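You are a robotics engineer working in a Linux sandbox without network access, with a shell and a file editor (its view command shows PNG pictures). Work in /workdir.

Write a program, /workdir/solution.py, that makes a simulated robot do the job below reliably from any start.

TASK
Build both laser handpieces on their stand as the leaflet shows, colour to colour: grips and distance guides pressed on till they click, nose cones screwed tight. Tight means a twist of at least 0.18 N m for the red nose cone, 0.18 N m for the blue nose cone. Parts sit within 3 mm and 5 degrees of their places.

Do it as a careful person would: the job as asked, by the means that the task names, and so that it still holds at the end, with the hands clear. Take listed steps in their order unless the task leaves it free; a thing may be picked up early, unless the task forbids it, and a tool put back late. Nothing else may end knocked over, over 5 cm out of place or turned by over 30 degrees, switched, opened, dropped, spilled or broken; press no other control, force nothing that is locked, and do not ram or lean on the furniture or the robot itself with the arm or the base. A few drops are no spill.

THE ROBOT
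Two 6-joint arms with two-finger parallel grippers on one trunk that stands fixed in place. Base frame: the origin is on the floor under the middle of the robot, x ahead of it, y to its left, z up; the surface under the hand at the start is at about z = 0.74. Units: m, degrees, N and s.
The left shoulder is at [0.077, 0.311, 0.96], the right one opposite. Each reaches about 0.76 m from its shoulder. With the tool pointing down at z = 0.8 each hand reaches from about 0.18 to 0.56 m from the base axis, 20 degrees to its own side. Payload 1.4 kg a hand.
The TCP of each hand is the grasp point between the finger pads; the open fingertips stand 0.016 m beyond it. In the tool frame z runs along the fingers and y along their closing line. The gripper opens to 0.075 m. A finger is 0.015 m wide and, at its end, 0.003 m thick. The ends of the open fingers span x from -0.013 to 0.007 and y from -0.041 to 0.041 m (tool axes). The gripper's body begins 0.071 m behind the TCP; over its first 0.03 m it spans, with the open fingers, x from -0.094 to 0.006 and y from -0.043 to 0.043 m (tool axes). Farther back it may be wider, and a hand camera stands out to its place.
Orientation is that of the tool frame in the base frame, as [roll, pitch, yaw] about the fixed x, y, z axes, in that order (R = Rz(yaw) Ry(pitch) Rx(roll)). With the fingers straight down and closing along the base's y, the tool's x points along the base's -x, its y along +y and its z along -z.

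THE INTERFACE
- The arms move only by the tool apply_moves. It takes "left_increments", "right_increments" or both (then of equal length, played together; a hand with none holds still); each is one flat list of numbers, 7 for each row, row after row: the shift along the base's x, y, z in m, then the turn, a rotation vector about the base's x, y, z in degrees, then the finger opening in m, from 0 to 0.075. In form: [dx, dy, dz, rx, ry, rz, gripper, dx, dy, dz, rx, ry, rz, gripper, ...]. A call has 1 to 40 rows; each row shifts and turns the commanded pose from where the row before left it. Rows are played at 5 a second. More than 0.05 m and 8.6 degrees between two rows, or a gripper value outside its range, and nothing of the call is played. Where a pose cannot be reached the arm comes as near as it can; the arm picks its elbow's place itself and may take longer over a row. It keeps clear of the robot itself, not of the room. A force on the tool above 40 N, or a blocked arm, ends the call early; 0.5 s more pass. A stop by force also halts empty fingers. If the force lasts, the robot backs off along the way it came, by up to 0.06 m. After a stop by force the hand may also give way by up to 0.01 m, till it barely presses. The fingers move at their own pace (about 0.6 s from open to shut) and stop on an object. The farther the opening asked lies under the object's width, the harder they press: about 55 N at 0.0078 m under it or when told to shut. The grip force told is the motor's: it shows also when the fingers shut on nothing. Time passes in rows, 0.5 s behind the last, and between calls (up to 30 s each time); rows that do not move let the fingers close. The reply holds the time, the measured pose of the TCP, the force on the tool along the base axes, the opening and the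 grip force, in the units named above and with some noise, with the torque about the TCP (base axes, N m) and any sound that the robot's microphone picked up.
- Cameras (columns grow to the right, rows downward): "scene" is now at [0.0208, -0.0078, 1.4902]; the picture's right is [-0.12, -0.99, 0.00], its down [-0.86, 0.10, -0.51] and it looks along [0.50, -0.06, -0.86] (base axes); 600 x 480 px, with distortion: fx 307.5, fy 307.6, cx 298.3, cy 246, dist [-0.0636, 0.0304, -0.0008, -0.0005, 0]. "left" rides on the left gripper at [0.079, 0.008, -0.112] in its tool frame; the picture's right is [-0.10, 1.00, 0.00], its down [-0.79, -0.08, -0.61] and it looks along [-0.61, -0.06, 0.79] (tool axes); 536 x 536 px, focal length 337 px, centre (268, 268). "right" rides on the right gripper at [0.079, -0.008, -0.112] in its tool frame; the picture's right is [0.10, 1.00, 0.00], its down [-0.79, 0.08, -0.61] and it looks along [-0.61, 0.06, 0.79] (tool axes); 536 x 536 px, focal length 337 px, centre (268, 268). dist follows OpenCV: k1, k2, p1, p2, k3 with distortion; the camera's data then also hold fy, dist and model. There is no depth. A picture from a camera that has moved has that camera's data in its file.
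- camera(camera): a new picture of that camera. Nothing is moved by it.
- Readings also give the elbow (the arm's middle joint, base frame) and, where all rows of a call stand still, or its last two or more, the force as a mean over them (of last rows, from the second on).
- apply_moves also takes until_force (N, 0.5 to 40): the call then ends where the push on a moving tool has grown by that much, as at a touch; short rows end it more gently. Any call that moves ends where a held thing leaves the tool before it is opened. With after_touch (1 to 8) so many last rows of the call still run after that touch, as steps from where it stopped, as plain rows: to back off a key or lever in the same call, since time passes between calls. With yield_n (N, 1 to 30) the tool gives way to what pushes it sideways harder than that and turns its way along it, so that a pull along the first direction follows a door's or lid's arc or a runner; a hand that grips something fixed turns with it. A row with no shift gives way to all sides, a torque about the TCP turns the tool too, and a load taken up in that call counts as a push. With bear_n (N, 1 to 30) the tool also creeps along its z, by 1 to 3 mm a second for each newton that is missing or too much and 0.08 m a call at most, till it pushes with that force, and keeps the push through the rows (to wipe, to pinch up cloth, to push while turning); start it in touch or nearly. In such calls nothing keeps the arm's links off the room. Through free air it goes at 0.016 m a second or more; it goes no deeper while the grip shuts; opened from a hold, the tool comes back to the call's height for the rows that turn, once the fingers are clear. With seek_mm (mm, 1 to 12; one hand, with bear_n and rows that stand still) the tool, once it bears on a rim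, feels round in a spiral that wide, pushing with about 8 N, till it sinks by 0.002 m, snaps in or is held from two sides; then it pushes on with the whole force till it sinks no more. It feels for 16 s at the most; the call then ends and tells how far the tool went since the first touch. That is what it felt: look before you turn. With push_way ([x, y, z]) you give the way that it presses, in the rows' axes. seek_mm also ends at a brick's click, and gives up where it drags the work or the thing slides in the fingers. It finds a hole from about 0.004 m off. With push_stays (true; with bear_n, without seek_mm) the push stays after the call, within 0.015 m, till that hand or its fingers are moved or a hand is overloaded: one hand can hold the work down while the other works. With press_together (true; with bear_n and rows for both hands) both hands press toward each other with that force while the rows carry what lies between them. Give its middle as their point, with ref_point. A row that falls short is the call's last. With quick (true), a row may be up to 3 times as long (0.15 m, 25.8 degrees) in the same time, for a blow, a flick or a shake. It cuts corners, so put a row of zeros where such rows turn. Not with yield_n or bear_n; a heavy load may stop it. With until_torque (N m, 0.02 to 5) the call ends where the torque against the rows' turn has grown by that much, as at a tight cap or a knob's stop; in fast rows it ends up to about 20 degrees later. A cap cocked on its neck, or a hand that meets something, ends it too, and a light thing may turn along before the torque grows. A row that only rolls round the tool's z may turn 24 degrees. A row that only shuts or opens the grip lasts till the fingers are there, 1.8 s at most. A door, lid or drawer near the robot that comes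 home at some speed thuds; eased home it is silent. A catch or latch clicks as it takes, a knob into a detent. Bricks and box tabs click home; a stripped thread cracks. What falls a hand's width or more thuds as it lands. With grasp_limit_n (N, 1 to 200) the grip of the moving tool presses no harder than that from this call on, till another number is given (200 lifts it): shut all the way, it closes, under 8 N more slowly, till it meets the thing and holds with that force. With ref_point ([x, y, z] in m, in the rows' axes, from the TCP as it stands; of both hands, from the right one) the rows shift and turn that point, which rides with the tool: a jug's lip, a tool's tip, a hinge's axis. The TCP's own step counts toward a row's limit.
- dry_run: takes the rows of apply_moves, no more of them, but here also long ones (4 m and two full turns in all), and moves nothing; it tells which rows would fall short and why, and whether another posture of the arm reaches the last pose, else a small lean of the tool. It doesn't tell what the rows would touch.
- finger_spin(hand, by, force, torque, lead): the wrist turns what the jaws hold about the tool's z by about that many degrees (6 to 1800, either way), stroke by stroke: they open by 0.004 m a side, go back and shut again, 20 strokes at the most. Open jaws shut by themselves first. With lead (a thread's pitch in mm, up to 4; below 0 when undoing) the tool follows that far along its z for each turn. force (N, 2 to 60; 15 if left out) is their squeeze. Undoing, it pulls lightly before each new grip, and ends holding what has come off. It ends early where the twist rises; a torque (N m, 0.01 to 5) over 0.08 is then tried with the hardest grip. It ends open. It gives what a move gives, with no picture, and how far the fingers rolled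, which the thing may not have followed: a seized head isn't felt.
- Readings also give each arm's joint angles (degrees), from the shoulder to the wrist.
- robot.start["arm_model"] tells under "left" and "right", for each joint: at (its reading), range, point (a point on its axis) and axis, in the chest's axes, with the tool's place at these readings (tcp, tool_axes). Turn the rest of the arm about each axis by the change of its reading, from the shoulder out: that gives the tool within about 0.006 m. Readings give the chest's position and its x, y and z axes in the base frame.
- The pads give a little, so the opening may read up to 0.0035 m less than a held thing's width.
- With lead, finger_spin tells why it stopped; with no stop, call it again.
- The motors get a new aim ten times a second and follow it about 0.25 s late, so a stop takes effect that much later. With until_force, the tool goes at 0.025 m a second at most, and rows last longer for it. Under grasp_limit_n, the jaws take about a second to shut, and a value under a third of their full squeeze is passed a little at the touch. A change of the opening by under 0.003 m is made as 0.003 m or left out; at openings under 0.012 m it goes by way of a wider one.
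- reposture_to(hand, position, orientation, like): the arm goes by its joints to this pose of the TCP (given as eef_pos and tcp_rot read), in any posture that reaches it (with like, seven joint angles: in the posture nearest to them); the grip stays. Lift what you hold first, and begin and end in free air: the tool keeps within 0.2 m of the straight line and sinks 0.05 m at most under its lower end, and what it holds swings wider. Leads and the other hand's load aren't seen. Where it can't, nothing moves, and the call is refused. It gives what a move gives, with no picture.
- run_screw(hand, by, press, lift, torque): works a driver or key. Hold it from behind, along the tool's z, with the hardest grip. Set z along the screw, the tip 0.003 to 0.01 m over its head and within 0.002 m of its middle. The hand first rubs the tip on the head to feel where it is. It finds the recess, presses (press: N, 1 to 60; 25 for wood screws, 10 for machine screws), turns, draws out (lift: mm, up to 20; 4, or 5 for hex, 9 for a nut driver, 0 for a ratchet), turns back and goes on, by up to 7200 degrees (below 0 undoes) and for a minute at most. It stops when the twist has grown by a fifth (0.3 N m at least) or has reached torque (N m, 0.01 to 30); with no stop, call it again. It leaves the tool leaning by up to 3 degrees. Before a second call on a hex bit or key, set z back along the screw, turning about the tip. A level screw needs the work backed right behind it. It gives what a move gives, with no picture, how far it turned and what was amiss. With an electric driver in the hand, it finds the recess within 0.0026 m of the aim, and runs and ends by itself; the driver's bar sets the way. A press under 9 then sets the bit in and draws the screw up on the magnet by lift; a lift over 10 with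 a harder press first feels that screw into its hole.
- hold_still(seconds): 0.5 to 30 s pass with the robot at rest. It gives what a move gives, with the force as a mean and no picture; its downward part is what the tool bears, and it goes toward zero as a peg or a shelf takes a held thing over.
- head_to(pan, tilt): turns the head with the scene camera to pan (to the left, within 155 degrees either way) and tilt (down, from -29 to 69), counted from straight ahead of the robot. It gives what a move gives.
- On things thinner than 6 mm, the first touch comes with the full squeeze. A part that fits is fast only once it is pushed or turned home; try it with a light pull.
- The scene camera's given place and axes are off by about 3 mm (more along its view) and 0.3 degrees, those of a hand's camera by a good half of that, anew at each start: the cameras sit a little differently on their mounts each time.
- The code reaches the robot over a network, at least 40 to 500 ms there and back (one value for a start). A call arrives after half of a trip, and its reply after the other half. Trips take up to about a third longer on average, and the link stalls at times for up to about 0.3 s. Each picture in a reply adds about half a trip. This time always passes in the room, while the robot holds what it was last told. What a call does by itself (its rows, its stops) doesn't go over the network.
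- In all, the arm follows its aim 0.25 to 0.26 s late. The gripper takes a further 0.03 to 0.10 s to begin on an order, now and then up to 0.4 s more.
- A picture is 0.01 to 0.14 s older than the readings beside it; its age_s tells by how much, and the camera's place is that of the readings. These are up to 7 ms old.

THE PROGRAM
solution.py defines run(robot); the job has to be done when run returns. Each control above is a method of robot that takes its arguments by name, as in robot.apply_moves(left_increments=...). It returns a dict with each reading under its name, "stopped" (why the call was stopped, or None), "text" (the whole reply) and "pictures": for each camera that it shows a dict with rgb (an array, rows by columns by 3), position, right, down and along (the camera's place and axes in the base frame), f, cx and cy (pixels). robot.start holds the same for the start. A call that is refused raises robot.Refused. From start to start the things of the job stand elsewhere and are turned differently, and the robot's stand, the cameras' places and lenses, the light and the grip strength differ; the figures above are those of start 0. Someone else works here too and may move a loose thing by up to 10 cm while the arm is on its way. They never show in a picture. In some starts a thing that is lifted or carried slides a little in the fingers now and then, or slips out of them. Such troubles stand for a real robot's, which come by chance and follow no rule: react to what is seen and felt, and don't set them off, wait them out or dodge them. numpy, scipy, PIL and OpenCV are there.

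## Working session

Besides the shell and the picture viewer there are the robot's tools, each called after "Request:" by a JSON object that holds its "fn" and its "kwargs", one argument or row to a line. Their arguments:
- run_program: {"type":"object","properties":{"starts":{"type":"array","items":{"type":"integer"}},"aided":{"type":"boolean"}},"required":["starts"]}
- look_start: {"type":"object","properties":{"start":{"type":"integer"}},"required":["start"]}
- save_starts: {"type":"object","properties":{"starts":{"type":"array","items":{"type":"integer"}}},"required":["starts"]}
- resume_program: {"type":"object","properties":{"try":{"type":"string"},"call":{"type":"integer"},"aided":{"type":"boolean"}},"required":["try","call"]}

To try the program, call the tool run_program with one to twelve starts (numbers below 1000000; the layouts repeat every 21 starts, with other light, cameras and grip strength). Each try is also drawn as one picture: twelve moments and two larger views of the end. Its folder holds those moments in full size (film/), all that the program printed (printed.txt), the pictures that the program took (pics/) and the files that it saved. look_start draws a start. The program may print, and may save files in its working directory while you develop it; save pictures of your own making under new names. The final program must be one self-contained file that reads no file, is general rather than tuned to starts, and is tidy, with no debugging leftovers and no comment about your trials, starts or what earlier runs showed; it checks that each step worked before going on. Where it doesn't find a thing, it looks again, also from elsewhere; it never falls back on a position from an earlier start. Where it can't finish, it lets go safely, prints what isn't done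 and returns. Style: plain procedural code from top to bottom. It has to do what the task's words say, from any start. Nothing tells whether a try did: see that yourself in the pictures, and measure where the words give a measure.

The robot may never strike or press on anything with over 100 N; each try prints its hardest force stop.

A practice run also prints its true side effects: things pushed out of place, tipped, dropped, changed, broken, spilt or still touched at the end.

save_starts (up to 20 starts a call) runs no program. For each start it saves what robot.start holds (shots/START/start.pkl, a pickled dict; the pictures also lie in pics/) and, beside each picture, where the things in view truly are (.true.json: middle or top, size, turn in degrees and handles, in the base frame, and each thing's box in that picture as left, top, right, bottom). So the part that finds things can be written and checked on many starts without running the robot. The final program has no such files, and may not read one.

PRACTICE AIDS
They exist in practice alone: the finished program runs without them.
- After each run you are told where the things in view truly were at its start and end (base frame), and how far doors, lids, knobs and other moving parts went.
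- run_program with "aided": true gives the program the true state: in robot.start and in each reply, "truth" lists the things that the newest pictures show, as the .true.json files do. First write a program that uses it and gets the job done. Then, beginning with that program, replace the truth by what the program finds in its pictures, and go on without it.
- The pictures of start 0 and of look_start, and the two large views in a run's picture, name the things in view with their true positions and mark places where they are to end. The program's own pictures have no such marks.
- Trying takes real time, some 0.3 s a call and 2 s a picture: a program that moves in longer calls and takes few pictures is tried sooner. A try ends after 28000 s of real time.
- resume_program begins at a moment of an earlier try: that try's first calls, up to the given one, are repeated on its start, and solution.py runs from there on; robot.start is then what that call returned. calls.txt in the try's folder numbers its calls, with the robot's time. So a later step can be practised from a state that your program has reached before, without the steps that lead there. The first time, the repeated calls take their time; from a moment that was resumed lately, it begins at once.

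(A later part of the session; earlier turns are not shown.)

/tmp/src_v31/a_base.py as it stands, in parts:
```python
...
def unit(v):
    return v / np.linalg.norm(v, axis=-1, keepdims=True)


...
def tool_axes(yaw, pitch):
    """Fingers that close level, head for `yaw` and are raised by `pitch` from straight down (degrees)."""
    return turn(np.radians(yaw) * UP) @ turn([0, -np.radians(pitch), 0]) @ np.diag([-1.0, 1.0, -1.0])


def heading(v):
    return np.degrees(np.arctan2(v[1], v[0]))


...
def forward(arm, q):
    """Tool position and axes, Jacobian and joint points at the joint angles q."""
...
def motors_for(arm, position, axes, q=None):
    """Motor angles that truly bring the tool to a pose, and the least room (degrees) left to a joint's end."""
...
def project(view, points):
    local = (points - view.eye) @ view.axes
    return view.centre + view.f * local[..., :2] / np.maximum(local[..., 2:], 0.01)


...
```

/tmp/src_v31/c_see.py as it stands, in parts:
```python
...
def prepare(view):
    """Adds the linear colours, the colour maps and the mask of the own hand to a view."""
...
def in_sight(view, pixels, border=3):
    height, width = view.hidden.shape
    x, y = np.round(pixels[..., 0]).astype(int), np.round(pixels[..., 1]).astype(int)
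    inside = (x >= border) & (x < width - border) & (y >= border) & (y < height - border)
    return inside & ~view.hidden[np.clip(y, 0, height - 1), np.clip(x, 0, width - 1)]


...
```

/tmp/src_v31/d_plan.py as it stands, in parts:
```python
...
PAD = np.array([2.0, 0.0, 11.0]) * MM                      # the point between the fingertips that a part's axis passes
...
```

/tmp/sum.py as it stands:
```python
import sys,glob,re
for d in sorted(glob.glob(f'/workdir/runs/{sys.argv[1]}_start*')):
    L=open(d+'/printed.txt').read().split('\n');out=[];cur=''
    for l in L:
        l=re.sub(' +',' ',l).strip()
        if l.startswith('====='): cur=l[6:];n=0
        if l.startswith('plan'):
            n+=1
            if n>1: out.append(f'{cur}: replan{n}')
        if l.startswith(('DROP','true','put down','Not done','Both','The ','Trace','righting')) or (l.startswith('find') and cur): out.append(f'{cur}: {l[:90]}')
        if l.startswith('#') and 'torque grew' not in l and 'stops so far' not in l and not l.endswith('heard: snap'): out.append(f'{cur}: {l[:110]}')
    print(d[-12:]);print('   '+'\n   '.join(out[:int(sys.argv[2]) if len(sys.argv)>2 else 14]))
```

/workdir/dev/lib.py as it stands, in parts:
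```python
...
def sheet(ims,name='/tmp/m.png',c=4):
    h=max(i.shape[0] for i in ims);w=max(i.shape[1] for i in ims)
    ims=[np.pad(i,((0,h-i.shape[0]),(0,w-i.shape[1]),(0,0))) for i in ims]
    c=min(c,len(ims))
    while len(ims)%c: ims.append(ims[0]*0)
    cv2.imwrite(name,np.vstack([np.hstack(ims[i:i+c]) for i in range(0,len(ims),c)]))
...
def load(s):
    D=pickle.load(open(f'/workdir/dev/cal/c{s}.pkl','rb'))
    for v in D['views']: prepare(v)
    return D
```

```bash
cd /workdir && python3 /tmp/sum.py 032 60 | grep -v 'Not done' | cut -c1-170
```

```text
032_start128
   grip red: DROP [556.64 196.54 827.32]
   grip red: put down [310.5 67.11 807.14] [-0.01 0.01 1. ]
   grip red: find grip red [306.59 68.32 741.38] [0. 0. 1.] 0.90 603.46
   grip red: true True [([0.311, 0.07, 0.788], -120.0, 0)]
   grip red: replan2
   focus blue: DROP [ 466.66 -266.56 809.23]
   focus blue: find focus blue [ 471.71 -266.01 748.63] [0. 0. 1.] 0.95 401.77
   focus blue: true True [([0.477, -0.264, 0.757], -88.0, 0)]
   focus blue: replan2
   focus red: DROP [412.01 -50.48 905.68]
   focus red: #206 heard: thud
   focus red: find focus red [ 533.3 -286.5 773.87] [ 0.61 0.79 -0.04] 0.63 88.99
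   focus red: true True [([0.305, -0.138, 0.751], -51.0, 90)]
   focus red: righting 25
032_start129
   focus blue: DROP [ 453.84 -186.99 824.49]
   focus blue: find focus blue [ 453.26 -186.04 744.35] [0. 0. 1.] 0.76 322.02
   focus blue: true True [([0.459, -0.185, 0.757], -83.0, 0)]
   focus blue: replan2
   cone blue: DROP [467.62 244.91 943.94]
   cone blue: #228 heard: thud
   cone blue: true False [([0.329, 0.529, 0.766], -99.0, 0)]
   cone blue: true False [([0.329, 0.529, 0.766], -99.0, 0)]
   cone blue: true False [([0.329, 0.529, 0.766], -99.0, 0)]
   cone blue: true False [([0.329, 0.529, 0.766], -99.0, 0)]
   cone blue: true False [([0.329, 0.529, 0.766], -99.0, 0)]
   cone blue: The blue nose cone can't be found.
032_start130
   grip blue: DROP [557.29 298.63 844.01]
   grip blue: put down [311.41 66.25 807.54] [ 0.01 -0. 1. ]
   grip blue: find grip blue [307.71 68.64 741.68] [0. 0. 1.] 0.82 551.98
   grip blue: true True [([0.309, 0.07, 0.788], -136.0, 0)]
   grip blue: replan2
   focus blue: DROP [ 421.22 -124.1 887.3 ]
   focus blue: #192 heard: thud
   focus blue: find focus blue [446.61 -24.22 767.09] [-0.81 -0.41 -0.41] 0.59 105.69
   focus blue: true True [([0.309, -0.17, 0.751], -67.0, 90)]
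   focus blue: righting 15.17
   focus blue: righting 15.17
   focus blue: righting 15.17
   focus blue: righting 15.17
   focus blue: righting 15.17
   focus blue: righting 15.17
   focus blue: righting 15.17
   focus blue: righting 15.17
   focus blue: righting 15.17
   focus blue: righting 15.17
   focus blue: righting 15.17
032_start131
   grip blue: DROP [544.95 364.15 947.06]
   grip blue: #44 heard: thud
   grip blue: find grip blue [540.6 362.77 746.83] [0. 0. 1.] 0.81 524.18
   grip blue: true True [([0.542, 0.363, 0.792], -94.0, 0)]
   grip blue: replan2
   grip red: DROP [548.38 345.16 911.26]
   grip red: #109 heard: thud
   grip red: find grip red [549.1 360.47 763.85] [-0.88 0.48 0.01] 0.71 414.43
   grip red: true True [([0.508, 0.384, 0.761], -119.0, 90)]
   grip red: righting 14.24
   grip red: true False [([0.497, 0.433, 0.77], -85.0, 0)]
   grip red: The red nose cone can't be found.
032_start132
   grip red: DROP [501.69 39.14 900.2 ]
   grip red: find grip red [522.09 107.11 760.32] [-1. -0. 0.] 0.83 555.16
   grip red: true True [([0.468, 0.108, 0.758], -89.0, 90)]
   grip red: righting 0.34
   grip red: put down [281.5 46.14 770.23] [-0.65 0.76 0.01]
   grip red: find grip red [311.4 7.06 760.88] [-0.66 0.75 0. ] 0.85 572.68
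   grip red: true True [([0.274, 0.044, 0.758], -138.0, 90)]
   grip red: righting 0.17
   grip red: #125 left hand out of reach, approached as far as the arm can: row 7 (row 7: the arm would meet the robot's bo
   grip red: righting 0.17
   grip red: #128 left hand out of reach, approached as far as the arm can: row 8 (row 8: the arm would meet the robot's bo
   grip red: righting 0.17
   grip red: #131 left hand out of reach, approached as far as the arm can: row 8 (row 8: the arm would meet the robot's bo
   grip red: righting 0.17
   grip red: #134 left hand out of reach, approached as far as the arm can: row 7 (row 7: the arm would meet the robot's bo
   grip red: righting 0.17
   grip red: #137 left hand out of reach, approached as far as the arm can: row 6 (row 6: the arm would meet the robot's bo
   grip red: righting 0.17
   grip red: #140 left hand out of reach, approached as far as the arm can: row 7 (row 7: the arm would meet the robot's bo
   grip red: righting 0.17
   grip red: #143 left hand out of reach, approached as far as the arm can: row 8 (row 8: the arm would meet the robot's bo
   grip red: righting 0.17
   grip red: #146 left hand out of reach, approached as far as the arm can: row 7 (row 7: the arm would meet the robot's bo
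   grip red: righting 0.17
   grip red: #149 left hand out of reach, approached as far as the arm can: row 7 (row 7: the arm would meet the robot's bo
   grip red: righting 0.17
   grip red: #152 left hand out of reach, approached as far as the arm can: row 7 (row 7: the arm would meet the robot's bo
032_start133
   grip blue: DROP [551.69 285.6 903.51]
   grip blue: #83 heard: thud
   grip blue: find grip blue [551.23 285.74 745.53] [0. 0. 1.] 0.89 598.65
   grip blue: true True [([0.553, 0.293, 0.792], -88.0, 0)]
   grip blue: replan2
   focus red: find focus red [ 478.59 -252.94 747.63] [0. 0. 1.] 0.93 393.37
   focus red: true True [([0.484, -0.248, 0.757], -92.0, 0)]
   focus red: replan2
   focus red: DROP [ 514.9 -110.39 887.89]
   focus red: #158 heard: thud
   focus red: find focus red [ 495.48 -117.18 753.4 ] [-0.91 -0.42 -0. ] 0.85 358.64
   focus red: true True [([0.489, -0.117, 0.751], -65.0, 90)]
   focus red: righting 0.35
   focus red: put down [290.29 -35.05 759.42] [-0.11 -0.13 0.99]
   focus red: find focus red [286.08 -36.73 743.96] [0. 0. 1.] 0.98 414.00
   focus red: true True [([0.29, -0.033, 0.753], -88.0, 0)]
   focus red: replan3
   focus blue: DROP [ 471.48 -291.62 800.45]
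   focus blue: find focus blue [ 471.42 -291.74 747.56] [0. 0. 1.] 0.90 381.16
   focus blue: true True [([0.477, -0.287, 0.757], -89.0, 0)]
   focus blue: replan2
   cone blue: DROP [429.31 70.73 892.71]
   cone blue: #439 heard: thud
   cone blue: find cone blue [399.56 110.41 761.8 ] [-0.38 0.93 -0. ] 0.89 391.60
   cone blue: true True [([0.393, 0.141, 0.76], -157.0, 90)]
   cone blue: righting 0.18
   cone blue: put down [315.1 62.35 769.06] [-0.11 0.1 0.99]
   cone blue: #469 the left forearm leant on something, up to 12 N
   cone blue: #470 the left forearm leant on something, up to 8 N
   cone blue: find cone blue [347.75 31.35 743.18] [0. 0. 1.] 0.54 247.44
   cone blue: true True [([0.351, 0.037, 0.766], -83.0, 0)]
   cone blue: replan2
   cone blue: put down [290.48 -34.96 780.41] [-0.01 0.02 1. ]
   cone blue: find cone blue [282.47 -45.57 743.21] [0. 0. 1.] 0.63 291.18
   cone blue: true True [([0.287, -0.042, 0.766], -80.0, 0)]
   cone blue: replan3
   cone blue: #530 stopped in row 6 (right hand): the held thing left the tool; the commanded pose is now the measured one
   cone blue: find cone blue [260.8 -80.82 769.11] [-0.96 -0.15 -0.26] 0.79 390.89
   cone blue: true True [([0.241, -0.081, 0.759], -72.0, 106)]
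   cone blue: righting 0.55
   cone blue: righting 0.55
   cone blue: righting 0.55
   cone blue: righting 0.55
   cone blue: righting 0.55
   cone blue: righting 0.55
   cone blue: righting 0.55
   cone blue: righting 0.55
```

```bash
cd /workdir && sed 's/  */ /g' runs/032_start133/printed.txt | awk '/DROP \[ ?429/{f=1} f' | cut -c1-200 | head -120; grep -m1 -o "row 7: the arm would.*" runs/032_start132/printed.txt
```

```text
DROP [429.31 70.73 892.71]
 #439 heard: thud
lost it
stack grip [-0.8 -1.16 0.02] 0.91 196.79
gap [0.68 0.36 4.48] 0.27 ([0.393, 0.141], -157.0, 90, [0.732, 0.787])
route 0.08
route 0.11
route 0.13
route 0.13
find cone blue [399.56 110.41 761.8 ] [-0.38 0.93 -0. ] 0.89 391.60
 true True [([0.393, 0.141, 0.76], -157.0, 90)]
righting 0.18
route 0.13
 there cone blue 0.68
route 0.05
loose [1.32 0.33 0.46] 0.76 0.24
loose [0.51 0.14 0.17] 0.75 0.15
grasp [-0.01 -0.04 -0.81]
held [ 0.37 -0.1 0.05] -0.03 0.50 39
put down [315.1 62.35 769.06] [-0.11 0.1 0.99]
route 0.05
 #469 the left forearm leant on something, up to 12 N
 #470 the left forearm leant on something, up to 8 N
 press4 e [-183.87 -122.85 -101.04] t [-15.9 -1.2] F [ 1.1 -0.2 0.2] w 37.7
 press2 e [-180.62 -122.77 -103.46] t [-16.8 -1.5] F [ 3. -0.2 0.1] w 37.7
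route 0.05
route 0.12
route 0.12
route 0.12
find cone blue [347.75 31.35 743.18] [0. 0. 1.] 0.54 247.44
 true True [([0.351, 0.037, 0.766], -83.0, 0)]
plan 1.00 right 49.04 33.21 15
route 0.10
route 0.06
 there cone blue 0.42
route 0.03
loose [ 0.52 1.94 -0.24] 0.63 0.45
loose [ 0.29 0.6 -0.88] 0.56 0.46
grasp [-0.94 -0.05 0.35]
held [ 0.75 0.17 -8.74] -12.71 0.69 39
route 0.03
held [ 0.03 -0.18 -0.37] 0.26 0.79 5
put down [290.48 -34.96 780.41] [-0.01 0.02 1. ]
route 0.03
 press4 e [-217.38 168.41 -123.14] t [1.2 1.6] F [-0.1 0.3 2.5] w 37.1
 press2 e [-217.24 168.47 -123.15] t [1.2 1.6] F [1.8 0.2 2.6] w 37.1
route 0.09
route 0.10
route 0.10
route 0.10
find cone blue [282.47 -45.57 743.21] [0. 0. 1.] 0.63 291.18
 true True [([0.287, -0.042, 0.766], -80.0, 0)]
plan 1.00 right 48.85 33.21 15
route 0.10
 there cone blue 0.41
route 0.03
loose [ 0.79 0.76 -0.18] 0.61 0.42
loose [ 0.05 -0.25 -0.49] 0.58 0.46
grasp [ 0.59 0.29 -0.51]
held [ 1.48 0.16 -0.39] -0.78 0.73 5
route 0.03
 #530 stopped in row 6 (right hand): the held thing left the tool; the commanded pose is now the measured one
lost it
stack grip [-0.94 0.59 -0.1 ] 0.82 72.38
gap [0. 0. 0.] 0.00 ([0.241, -0.081], -72.0, 106, [0.726, 0.792])
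route 0.08
route 0.10
route 0.05
route 0.04
find cone blue [260.8 -80.82 769.11] [-0.96 -0.15 -0.26] 0.79 390.89
 true True [([0.241, -0.081, 0.759], -72.0, 106)]
righting 0.55
route -0.00
route -0.00
righting 0.55
route -0.00
route -0.00
righting 0.55
route -0.00
route -0.00
righting 0.55
route -0.00
route -0.00
righting 0.55
route -0.00
route -0.00
righting 0.55
route -0.00
route -0.00
righting 0.55
route -0.00
route -0.00
righting 0.55
route -0.00
route -0.00
route -0.00
Not done: the nose cone of the blue handpiece.
Not done: the tip lens of the red handpiece.
Not done: the tip lens of the blue handpiece.
Not done: the distance guide of the red handpiece.
Not done: the distance guide of the blue handpiece.
 
row 7: the arm would meet the robot's body; short by 0.01 m and 3.0 degrees)
```

```bash
cd /workdir && sed 's/  */ /g' runs/032_start132/printed.txt | awk '/DROP/{f=1} f' | cut -c1-260 | head -50; cat /tmp/ls.py /tmp/v2.py; python3 /tmp/ls.py 032_start132 | tail -32
```

```text
DROP [501.69 39.14 900.2 ]
lost it
stack ring [ 0.45 -0.36 0.27] 0.87 116.94
gap [ 0.23 -0.18 10.36] 0.10 ([0.468, 0.108], -89.0, 90, [0.733, 0.782])
route 0.09
route 0.10
route 0.11
route 0.11
find grip red [522.09 107.11 760.32] [-1. -0. 0.] 0.83 555.16
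 true True [([0.468, 0.108, 0.758], -89.0, 90)]
righting 0.34
route 0.12
route 0.03
loose [-0.31 0.41 -0.07] 0.83 0.77
loose [-1.31 -0.91 -0.59] 0.73 0.50
grasp [-0.14 -0.41 0.34]
held [ 0.53 -0.62 1.88] 0.99 0.70 5
put down [281.5 46.14 770.23] [-0.65 0.76 0.01]
route 0.04
 press4 e [-208.27 -69.68 -29.22] t [-57.3 0.6] F [-0.2 0.3 3.9] w 35.2
 press2 e [-208.19 -69.35 -28.95] t [-57.3 0.6] F [ 0.6 -0. 1.1] w 35.2
route 0.02
route 0.09
route 0.10
route 0.10
find grip red [311.4 7.06 760.88] [-0.66 0.75 0. ] 0.85 572.68
 true True [([0.274, 0.044, 0.758], -138.0, 90)]
righting 0.17
route 0.13
route 0.03
 #125 left hand out of reach, approached as far as the arm can: row 7 (row 7: the arm would meet the robot's body; short by 0.01 m and 3.0 degrees)
righting 0.17
route 0.04
route 0.03
 #128 left hand out of reach, approached as far as the arm can: row 8 (row 8: the arm would meet the robot's body; short by 0.017 m and 5.0 degrees)
righting 0.17
route 0.04
route 0.03
 #131 left hand out of reach, approached as far as the arm can: row 8 (row 8: the arm would meet the robot's body; short by 0.021 m and 6.0 degrees)
righting 0.17
route 0.04
route 0.03
 #134 left hand out of reach, approached as far as the arm can: row 7 (row 7: the arm would meet the robot's body; short by 0.018 m and 5.0 degrees)
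righting 0.17
route 0.04
route 0.03
 #137 left hand out of reach, approached as far as the arm can: row 6 (row 6: the arm would meet the robot's body; short by 0.008 m and 2.0 degrees)
righting 0.17
route 0.05
route 0.03
exec(open('/workdir/dev/lib.py').read())
L=pickle.load(open(glob.glob('/workdir/runs/'+sys.argv[1])[0]+'/log.pkl','rb'))
print(' '.join(f"{i}:{v.tag[:2]}{'' if v.held is None else '*'+v.held.colour[0]}" for i,v in enumerate(L['pics'])))
exec(open('/workdir/dev/lib.py').read())
ims=[]
for a in sys.argv[1:]:
    run,idx=a.split(':')
    L=pickle.load(open(glob.glob('/workdir/runs/'+run)[0]+'/log.pkl','rb'));print(run,len(L['pics']))
    for i in idx.split(','):
        v=L['pics'][int(i)];im=v.rgb[...,::-1].copy();cv2.putText(im,f'{run} {i} c{v.call} {v.tag}',(5,20),0,0.6,(0,255,255),2);ims.append(im)
sheet(ims,c=3)
0: 1: 2: 3: 4: 5: 6: 7: 8: 9: 10: 11: 12: 13: 14:gr 15:gr 16:gr 17:gr*b 18:gr*b 19:gr 20:gr 21:gr 22:gr*r 23:gr 24:gr 25:gr 26:gr 27:gr 28:gr 29:gr 30:gr 31:gr*r 32:gr 33:gr 34:gr 35:gr 36:gr 37:gr 38:gr 39:gr 40:gr 41:gr 42:gr 43:gr 44:gr 45:gr
```

```bash
cd /workdir && python3 /tmp/v2.py 032_start132:26,30,31 032_start131:-1,-4 032_start129:-1; python3 /tmp/ls.py 032_start129 | tail -c 500;  python3 /tmp/ls.py 032_start131 | tail -c 400; sed 's/  */ /g' runs/032_start131/printed.txt | awk '/DROP \[ ?548/{f=1} f' | cut -c1-200 | head -24
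```

```text
032_start132 46
032_start131 56
032_start129 78
0: 1: 2: 3: 4: 5: 6: 7: 8: 9: 10: 11: 12: 13: 14:gr 15:gr 16:gr 17:gr*b 18:gr*b 19:gr 20:gr 21:gr 22:gr*r 23:gr*r 24:fo 25:fo 26:fo 27:fo*r 28:fo*r 29:fo*r 30:fo 31:fo 32:fo 33:fo 34:fo*b 35:fo 36:fo 37:fo 38:fo 39:fo 40:fo 41:fo 42:fo 43:fo*b 44:fo*b 45:fo*b 46:fo 47:co 48:co 49:co 50:co*b 51:co 52:co 53:co 54:co 55:co 56:co 57:co 58:co 59:co 60:co 61:co 62:co 63:co 64:co 65:co 66:co 67:co 68:co 69:co 70:co 71:co 72:co 73:co 74:co 75:co 76:co 77:co
0: 1: 2: 3: 4: 5: 6: 7: 8: 9: 10: 11: 12: 13: 14:gr 15:gr 16:gr 17:gr*b 18:gr 19:gr 20:gr 21:gr 22:gr 23:gr 24:gr 25:gr 26:gr*b 27:gr*b 28:gr 29:gr 30:gr 31:gr*r 32:gr 33:gr 34:gr 35:gr 36:gr 37:gr 38:gr 39:gr 40:gr 41:gr 42:gr 43:gr 44:gr 45:gr 46:gr 47:gr 48:gr 49:gr 50:gr 51:gr 52:gr 53:gr 54:gr 55:gr
DROP [548.38 345.16 911.26]
 #109 heard: thud
lost it
stack ring [-3. -3. 0.] 0.00 0.00
gap [0. 0. 0.] 0.00 ([0.508, 0.384], -119.0, 90, [0.741, 0.781])
route 0.10
route 0.10
route 0.11
route 0.11
find grip red [549.1 360.47 763.85] [-0.88 0.48 0.01] 0.71 414.43
 true True [([0.508, 0.384, 0.761], -119.0, 90)]
righting 14.24
route 0.11
 there cone red 0.11
 there cone blue 0.14
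route 0.12
route 0.13
route 0.13
route 0.13
 true False [([0.497, 0.433, 0.77], -85.0, 0)]
route 0.12
route 0.10
route 0.09
route 0.04
```

View /tmp/m.png

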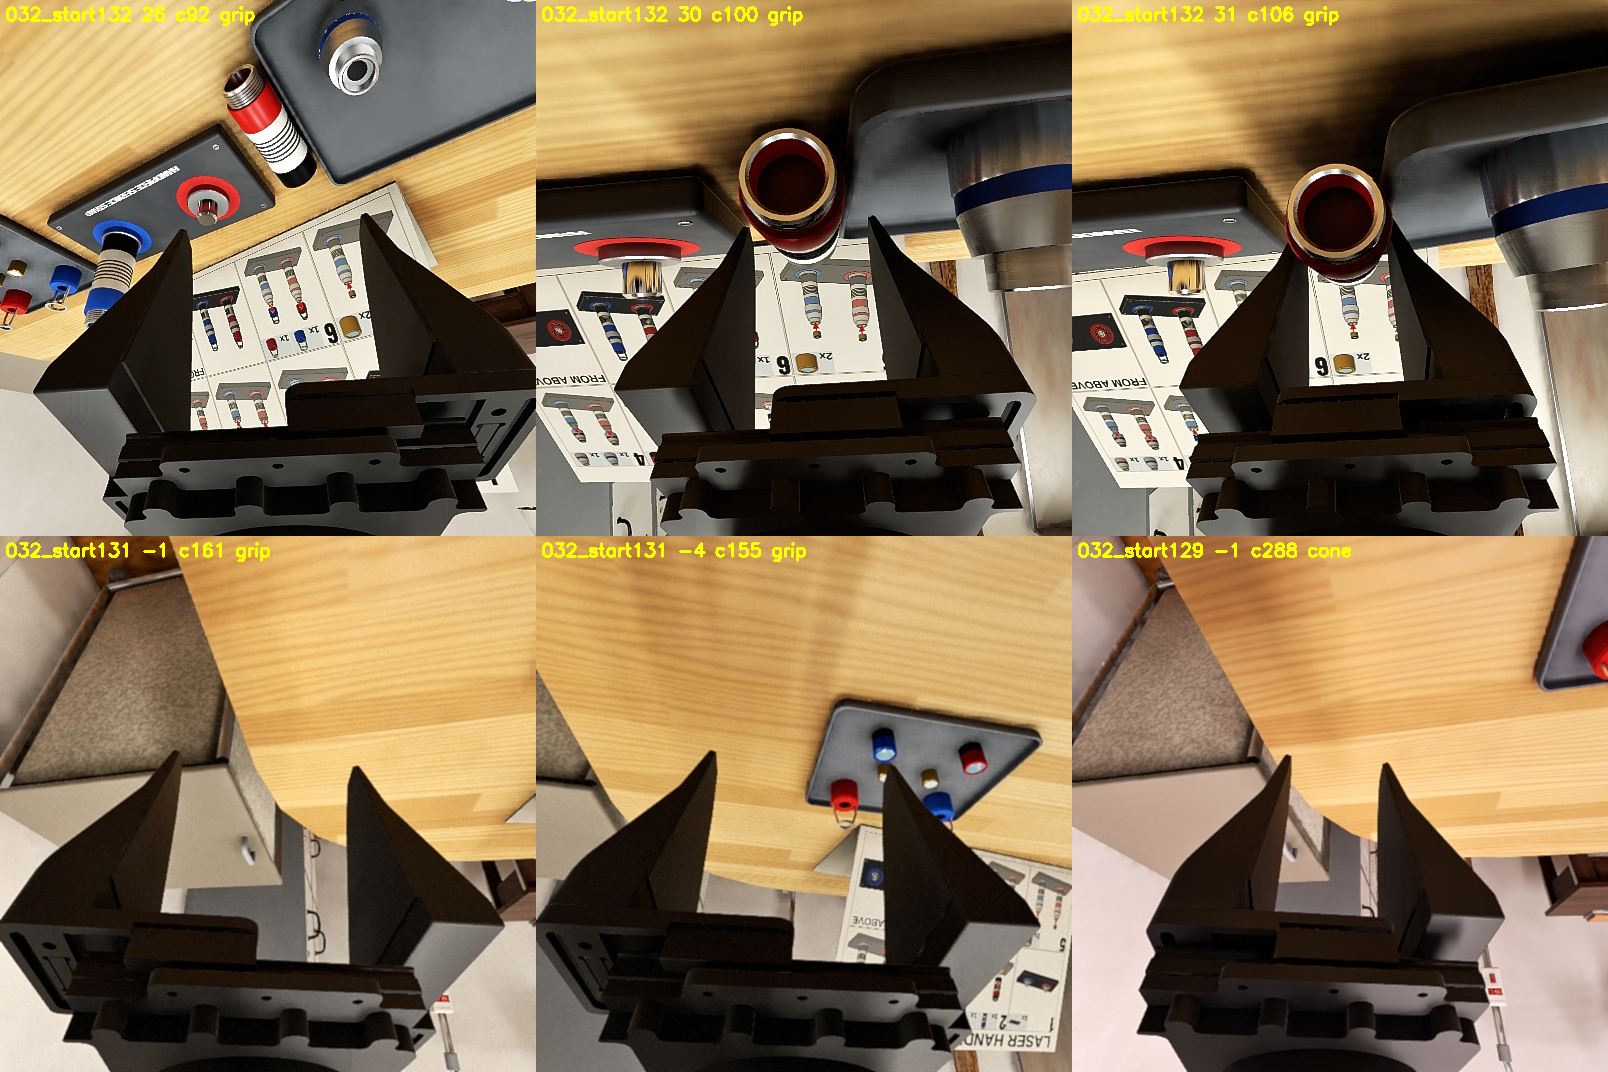

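```bash
cd /workdir && cat > /tmp/q1.py <<'E'
exec(open('/workdir/dev/lib.py').read())
def logs(d): return pickle.load(open(f'/workdir/runs/{d}/log.pkl','rb'))
L=logs('032_start129');ims=[]
for i,v in enumerate(L['pics'][51:],51):
    px=project(v,np.array([0.327,0.529,0.765]));prepare(v)
    if (px>0).all() and (px<536).all(): print(i,px,in_sight(v,px[None]));im=v.rgb[...,::-1].copy();cv2.circle(im,tuple(px.astype(int)),40,(0,255,0));ims.append(im)
L=logs('032_start131')
for i in (37,38,39): ims.append(L['pics'][i].rgb[...,::-1].copy())
sheet(ims[-6:],c=3)
a=logs('032_start133')['arms']['left'];print(np.degrees(a.range).T)
for p in (-10,-20,-26,-30,-34):
    pos=np.array([0.315,0.062,0.769]);ax=tool_axes(heading(pos-a.points[0]),p);print(p,np.degrees(motors_for(a,pos,ax,a.home)[0]))
for v in logs('032_start132')['pics'][36:40]: print(v.tool,np.degrees(np.arcsin(-v.tool_axes[2,0])),np.degrees(v.q))
E
python3 /tmp/q1.py; grep -h -E '^ *press(5|1) ' runs/031_start1*/printed.txt | awk '{print int($NF*2)/2}' | sort -n | uniq -c | tr '\n' ';'; python3 - <<'E'
import json,glob
j=json.load(open(glob.glob('/workdir/shots/0/**/*scene*.true.json',recursive=True)[0]));j=j if isinstance(j,list) else j.get('things',j)
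for t in j:
    if 'tray' in t['name'] or 'stand' in t['name'] or 'leaf' in t['name']: print(t)
E
sed -n 125,135p runs/032_start132/calls.txt | cut -c1-200
```

```text
65 [451.66  43.45] [ True]
70 [479.28 361.27] [ True]
71 [320.43 351.25] [False]
[[-148.  -88.   25.  -88.    2. -118.]
 [ 173.  118.  175.   88.  178.  118.]]
-10 [43.46 50.14 85.53 54.55 92.37 -2.19]
-20 [43.47 60.39 69.91 69.97 92.39 -2.27]
-26 [43.48 67.47 59.03 79.81 92.4  -2.31]
-30 [43.49 72.84 50.55 86.93 92.41 -2.34]
-34 [43.5  79.25 40.04 95.05 92.42 -2.37]
[0.28 0.05 0.92] 20.51595758100989 [ 46.98   6.6  112.73  43.65  86.99   0.33]
[0.28 0.05 0.92] 19.80441076722424 [ 46.77   6.31 112.55  44.81  88.23  -0.17]
[0.28 0.05 0.92] 19.736973324395453 [ 47.     6.56 112.47  44.7   88.08   0.31]
[0.27 0.05 0.92] 19.86227641349116 [ 46.9    6.57 112.3   44.75  87.63   0.15]
     12 15.5;     36 16;     31 19.5;     17 20;     10 30.5;     42 31;      2 31.5;     47 33.5;     12 34;      8 37;     35 37.5;      5 38;{'name': 'handpiece stand', 'centre': [0.516, 0.048, 0.762], 'size': [0.22, 0.1, 0.045], 'yaw': 168.0, 'tilt': 0, 'foot_top_z': [0.74, 0.785], 'box': [234, 199, 280, 268]}
{'name': 'grip tray', 'centre': [0.525, 0.26, 0.747], 'size': [0.2, 0.16, 0.014], 'yaw': -90.0, 'tilt': 0, 'foot_top_z': [0.74, 0.754], 'box': [146, 210, 220, 265]}
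{'name': 'optics tray', 'centre': [0.525, -0.24, 0.747], 'size': [0.2, 0.16, 0.014], 'yaw': -90.0, 'tilt': 0, 'foot_top_z': [0.74, 0.754], 'box': [319, 195, 394, 247]}
125 216.5 s apply_moves
126 219.2 s apply_moves
127 219.4 s camera
128 221.8 s apply_moves
129 224.5 s apply_moves
130 224.7 s camera
131 227.0 s apply_moves
132 229.6 s apply_moves
133 229.7 s camera
134 231.9 s apply_moves
135 234.4 s apply_moves
```

View /tmp/m.png

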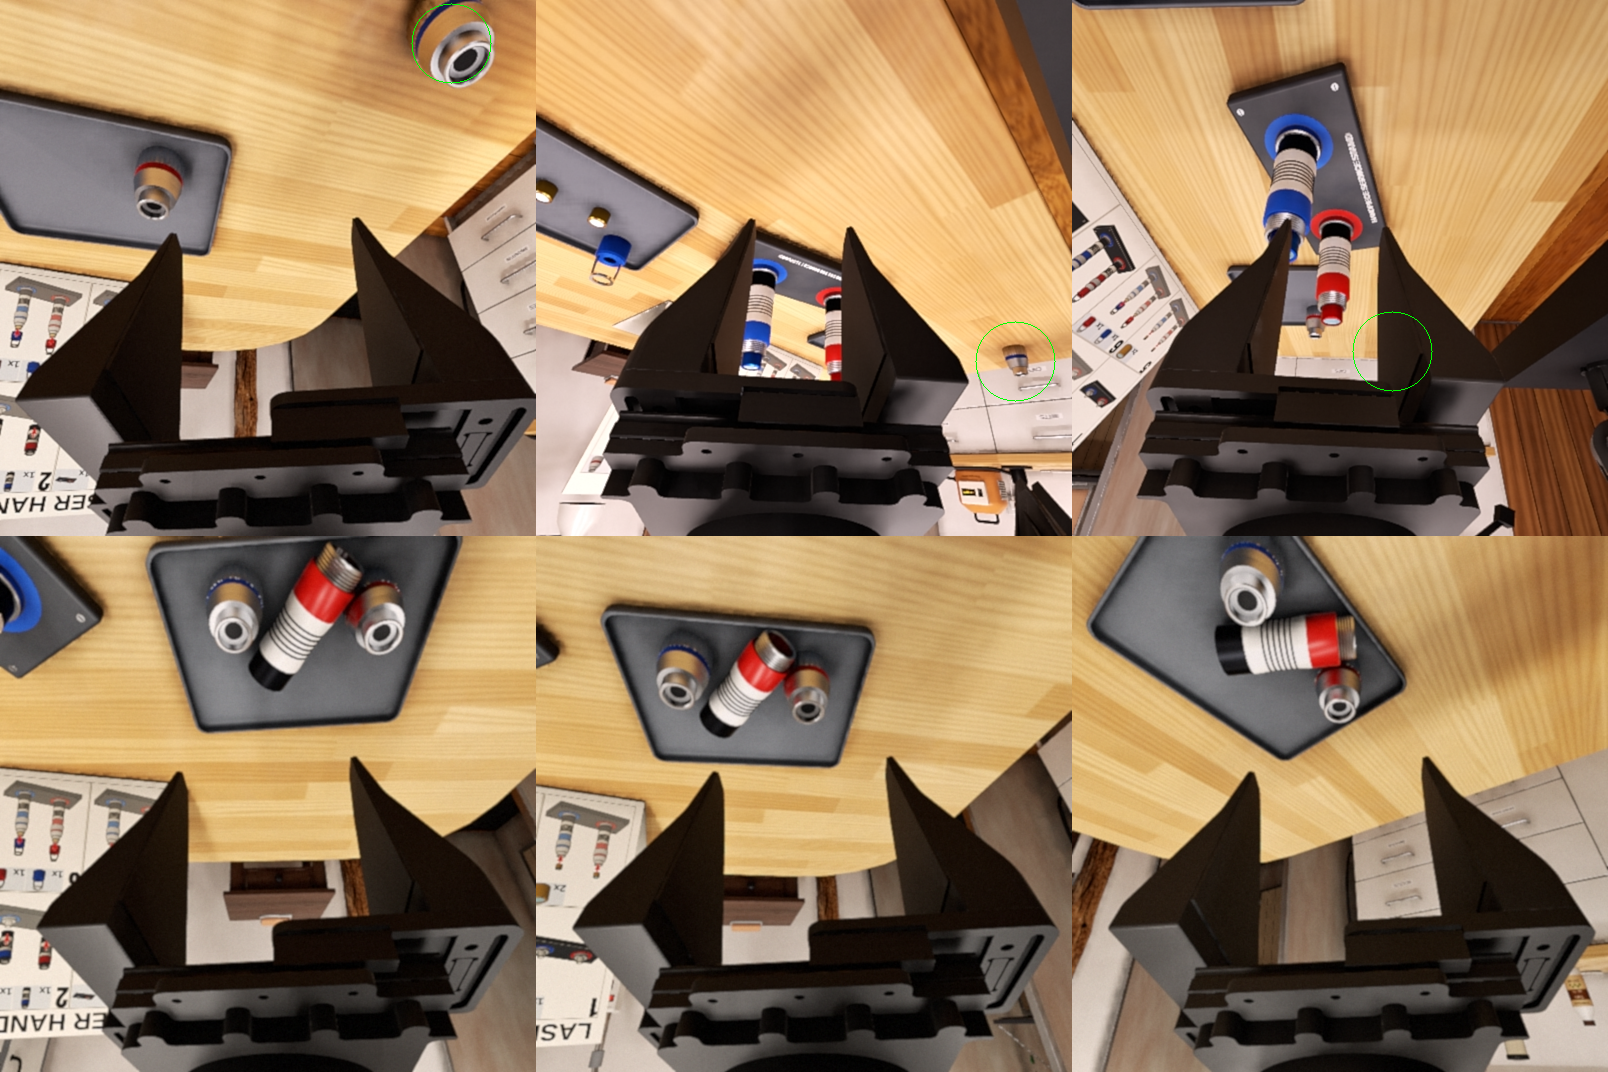

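```bash
cd /workdir && cat > /tmp/q2.py <<'E'
exec(open('/workdir/dev/lib.py').read())
def logs(d): return pickle.load(open(f'/workdir/runs/{d}/log.pkl','rb'))
L=logs('032_start133');a=L['arms']['left']
i=[k for k,v in enumerate(L['pics']) if v.held is not None and v.tag=='cone' and v.held.colour=='blue'];print(i)
h=L['pics'][i[1]].held;print(h.own,h.own_axis,np.degrees(np.arctan2(-h.own_axis[0],-h.own_axis[2])))
for p in (-24,-26,-28):
    pos=np.array([0.315,0.062,0.769]);ax=tool_axes(heading(pos-a.points[0]),p);q=motors_for(a,pos,ax,a.home)[0];print(p,ax@h.own_axis,np.degrees(q),'\n',forward(a,q)[3]*1000,'eye',(pos+ax@a.eye)*1000)
    P=forward(a,q)[3];e=pos+ax@a.eye;d=unit(P[3]-P[2]);print('eye to forearm',np.linalg.norm(np.cross(e-P[2],d))*1000)
a=logs('032_start132')['arms']['left']
for p in (40,47,54):
    pos=np.array([0.272,0.044,0.76+0.04]);ax=tool_axes(-49,p);pos=pos-ax@PAD;q=motors_for(a,pos,ax,a.home)[0];e=pos+ax@a.eye-a.points[0];print(p,np.degrees(q),np.linalg.norm(e[:2]),e[2],a.points[0],forward(a,q)[3][3:]-a.points[0])
E
python3 /tmp/q2.py; ls runs/032_start133/film; grep -E '^(46[6-9]|47[0-2]) ' runs/032_start133/calls.txt
```

```text
[92, 101, 109, 110, 118]
[-0.01  0.    0.02] [ 0.59  0.   -0.8 ] -36.461086748353836
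-24 [-0.16  0.15  0.98] [43.48 65.   62.84 76.45 92.4  -2.3 ] 
 [[  60.1   300.    919.1 ]
 [  74.62  286.27  960.  ]
 [ 248.18  121.61 1071.54]
 [ 415.32  -36.9   968.63]
 [ 419.35  -40.68  884.96]
 [ 383.73   -4.83  869.05]] eye [300.5   85.72 902.6 ]
eye to forearm 129.07336525015978
-26 [-0.13  0.12  0.98] [43.48 67.47 59.03 79.81 92.4  -2.31] 
 [[  60.1   300.    919.1 ]
 [  74.61  286.27  960.  ]
 [ 251.48  118.45 1061.16]
 [ 420.33  -41.7   963.73]
 [ 422.23  -43.46  879.91]
 [ 386.24   -7.24  865.78]] eye [303.92  82.53 903.45]
eye to forearm 121.64155659645407
-28 [-0.11  0.1   0.99] [43.49 70.06 54.95 83.29 92.41 -2.33] 
 [[  60.1   300.    919.1 ]
 [  74.61  286.27  960.  ]
 [ 254.62  115.45 1050.  ]
 [ 425.21  -46.38  958.58]
 [ 424.98  -46.12  874.72]
 [ 388.65   -9.57  862.39]] eye [307.36  79.32 904.14]
eye to forearm 113.51152310343166
40 [ 48.39   9.09 148.28 -13.9   87.88   2.19] 0.1951326638297522 -0.07498401742904681 [0.06 0.3  0.92] [[ 0.14 -0.16  0.1 ]
 [ 0.19 -0.21  0.06]
 [ 0.18 -0.21  0.01]]
47 [ 48.41   9.11 155.39 -28.04  87.93   2.25] 0.19080306713205325 -0.09202691419644671 [0.06 0.3  0.92] [[ 0.12 -0.14  0.08]
 [ 0.18 -0.2   0.06]
 [ 0.17 -0.2   0.  ]]
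54 [ 48.43  12.23 161.83 -44.59  88.     2.31] 0.1885827269655361 -0.10947042677686536 [0.06 0.3  0.92] [[ 0.11 -0.12  0.06]
 [ 0.16 -0.18  0.04]
 [ 0.16 -0.18 -0.01]]
00_0s.png
01_36s.png
02_75s.png
03_109s.png
04_154s.png
05_224s.png
06_356s.png
07_499s.png
08_652s.png
09_768s.png
10_902s.png
11_1053s.png
466 895.1 s apply_moves
467 897.0 s apply_moves
468 901.9 s apply_moves
469 904.5 s apply_moves
470 906.4 s apply_moves
471 907.8 s apply_moves
472 909.2 s apply_moves
```

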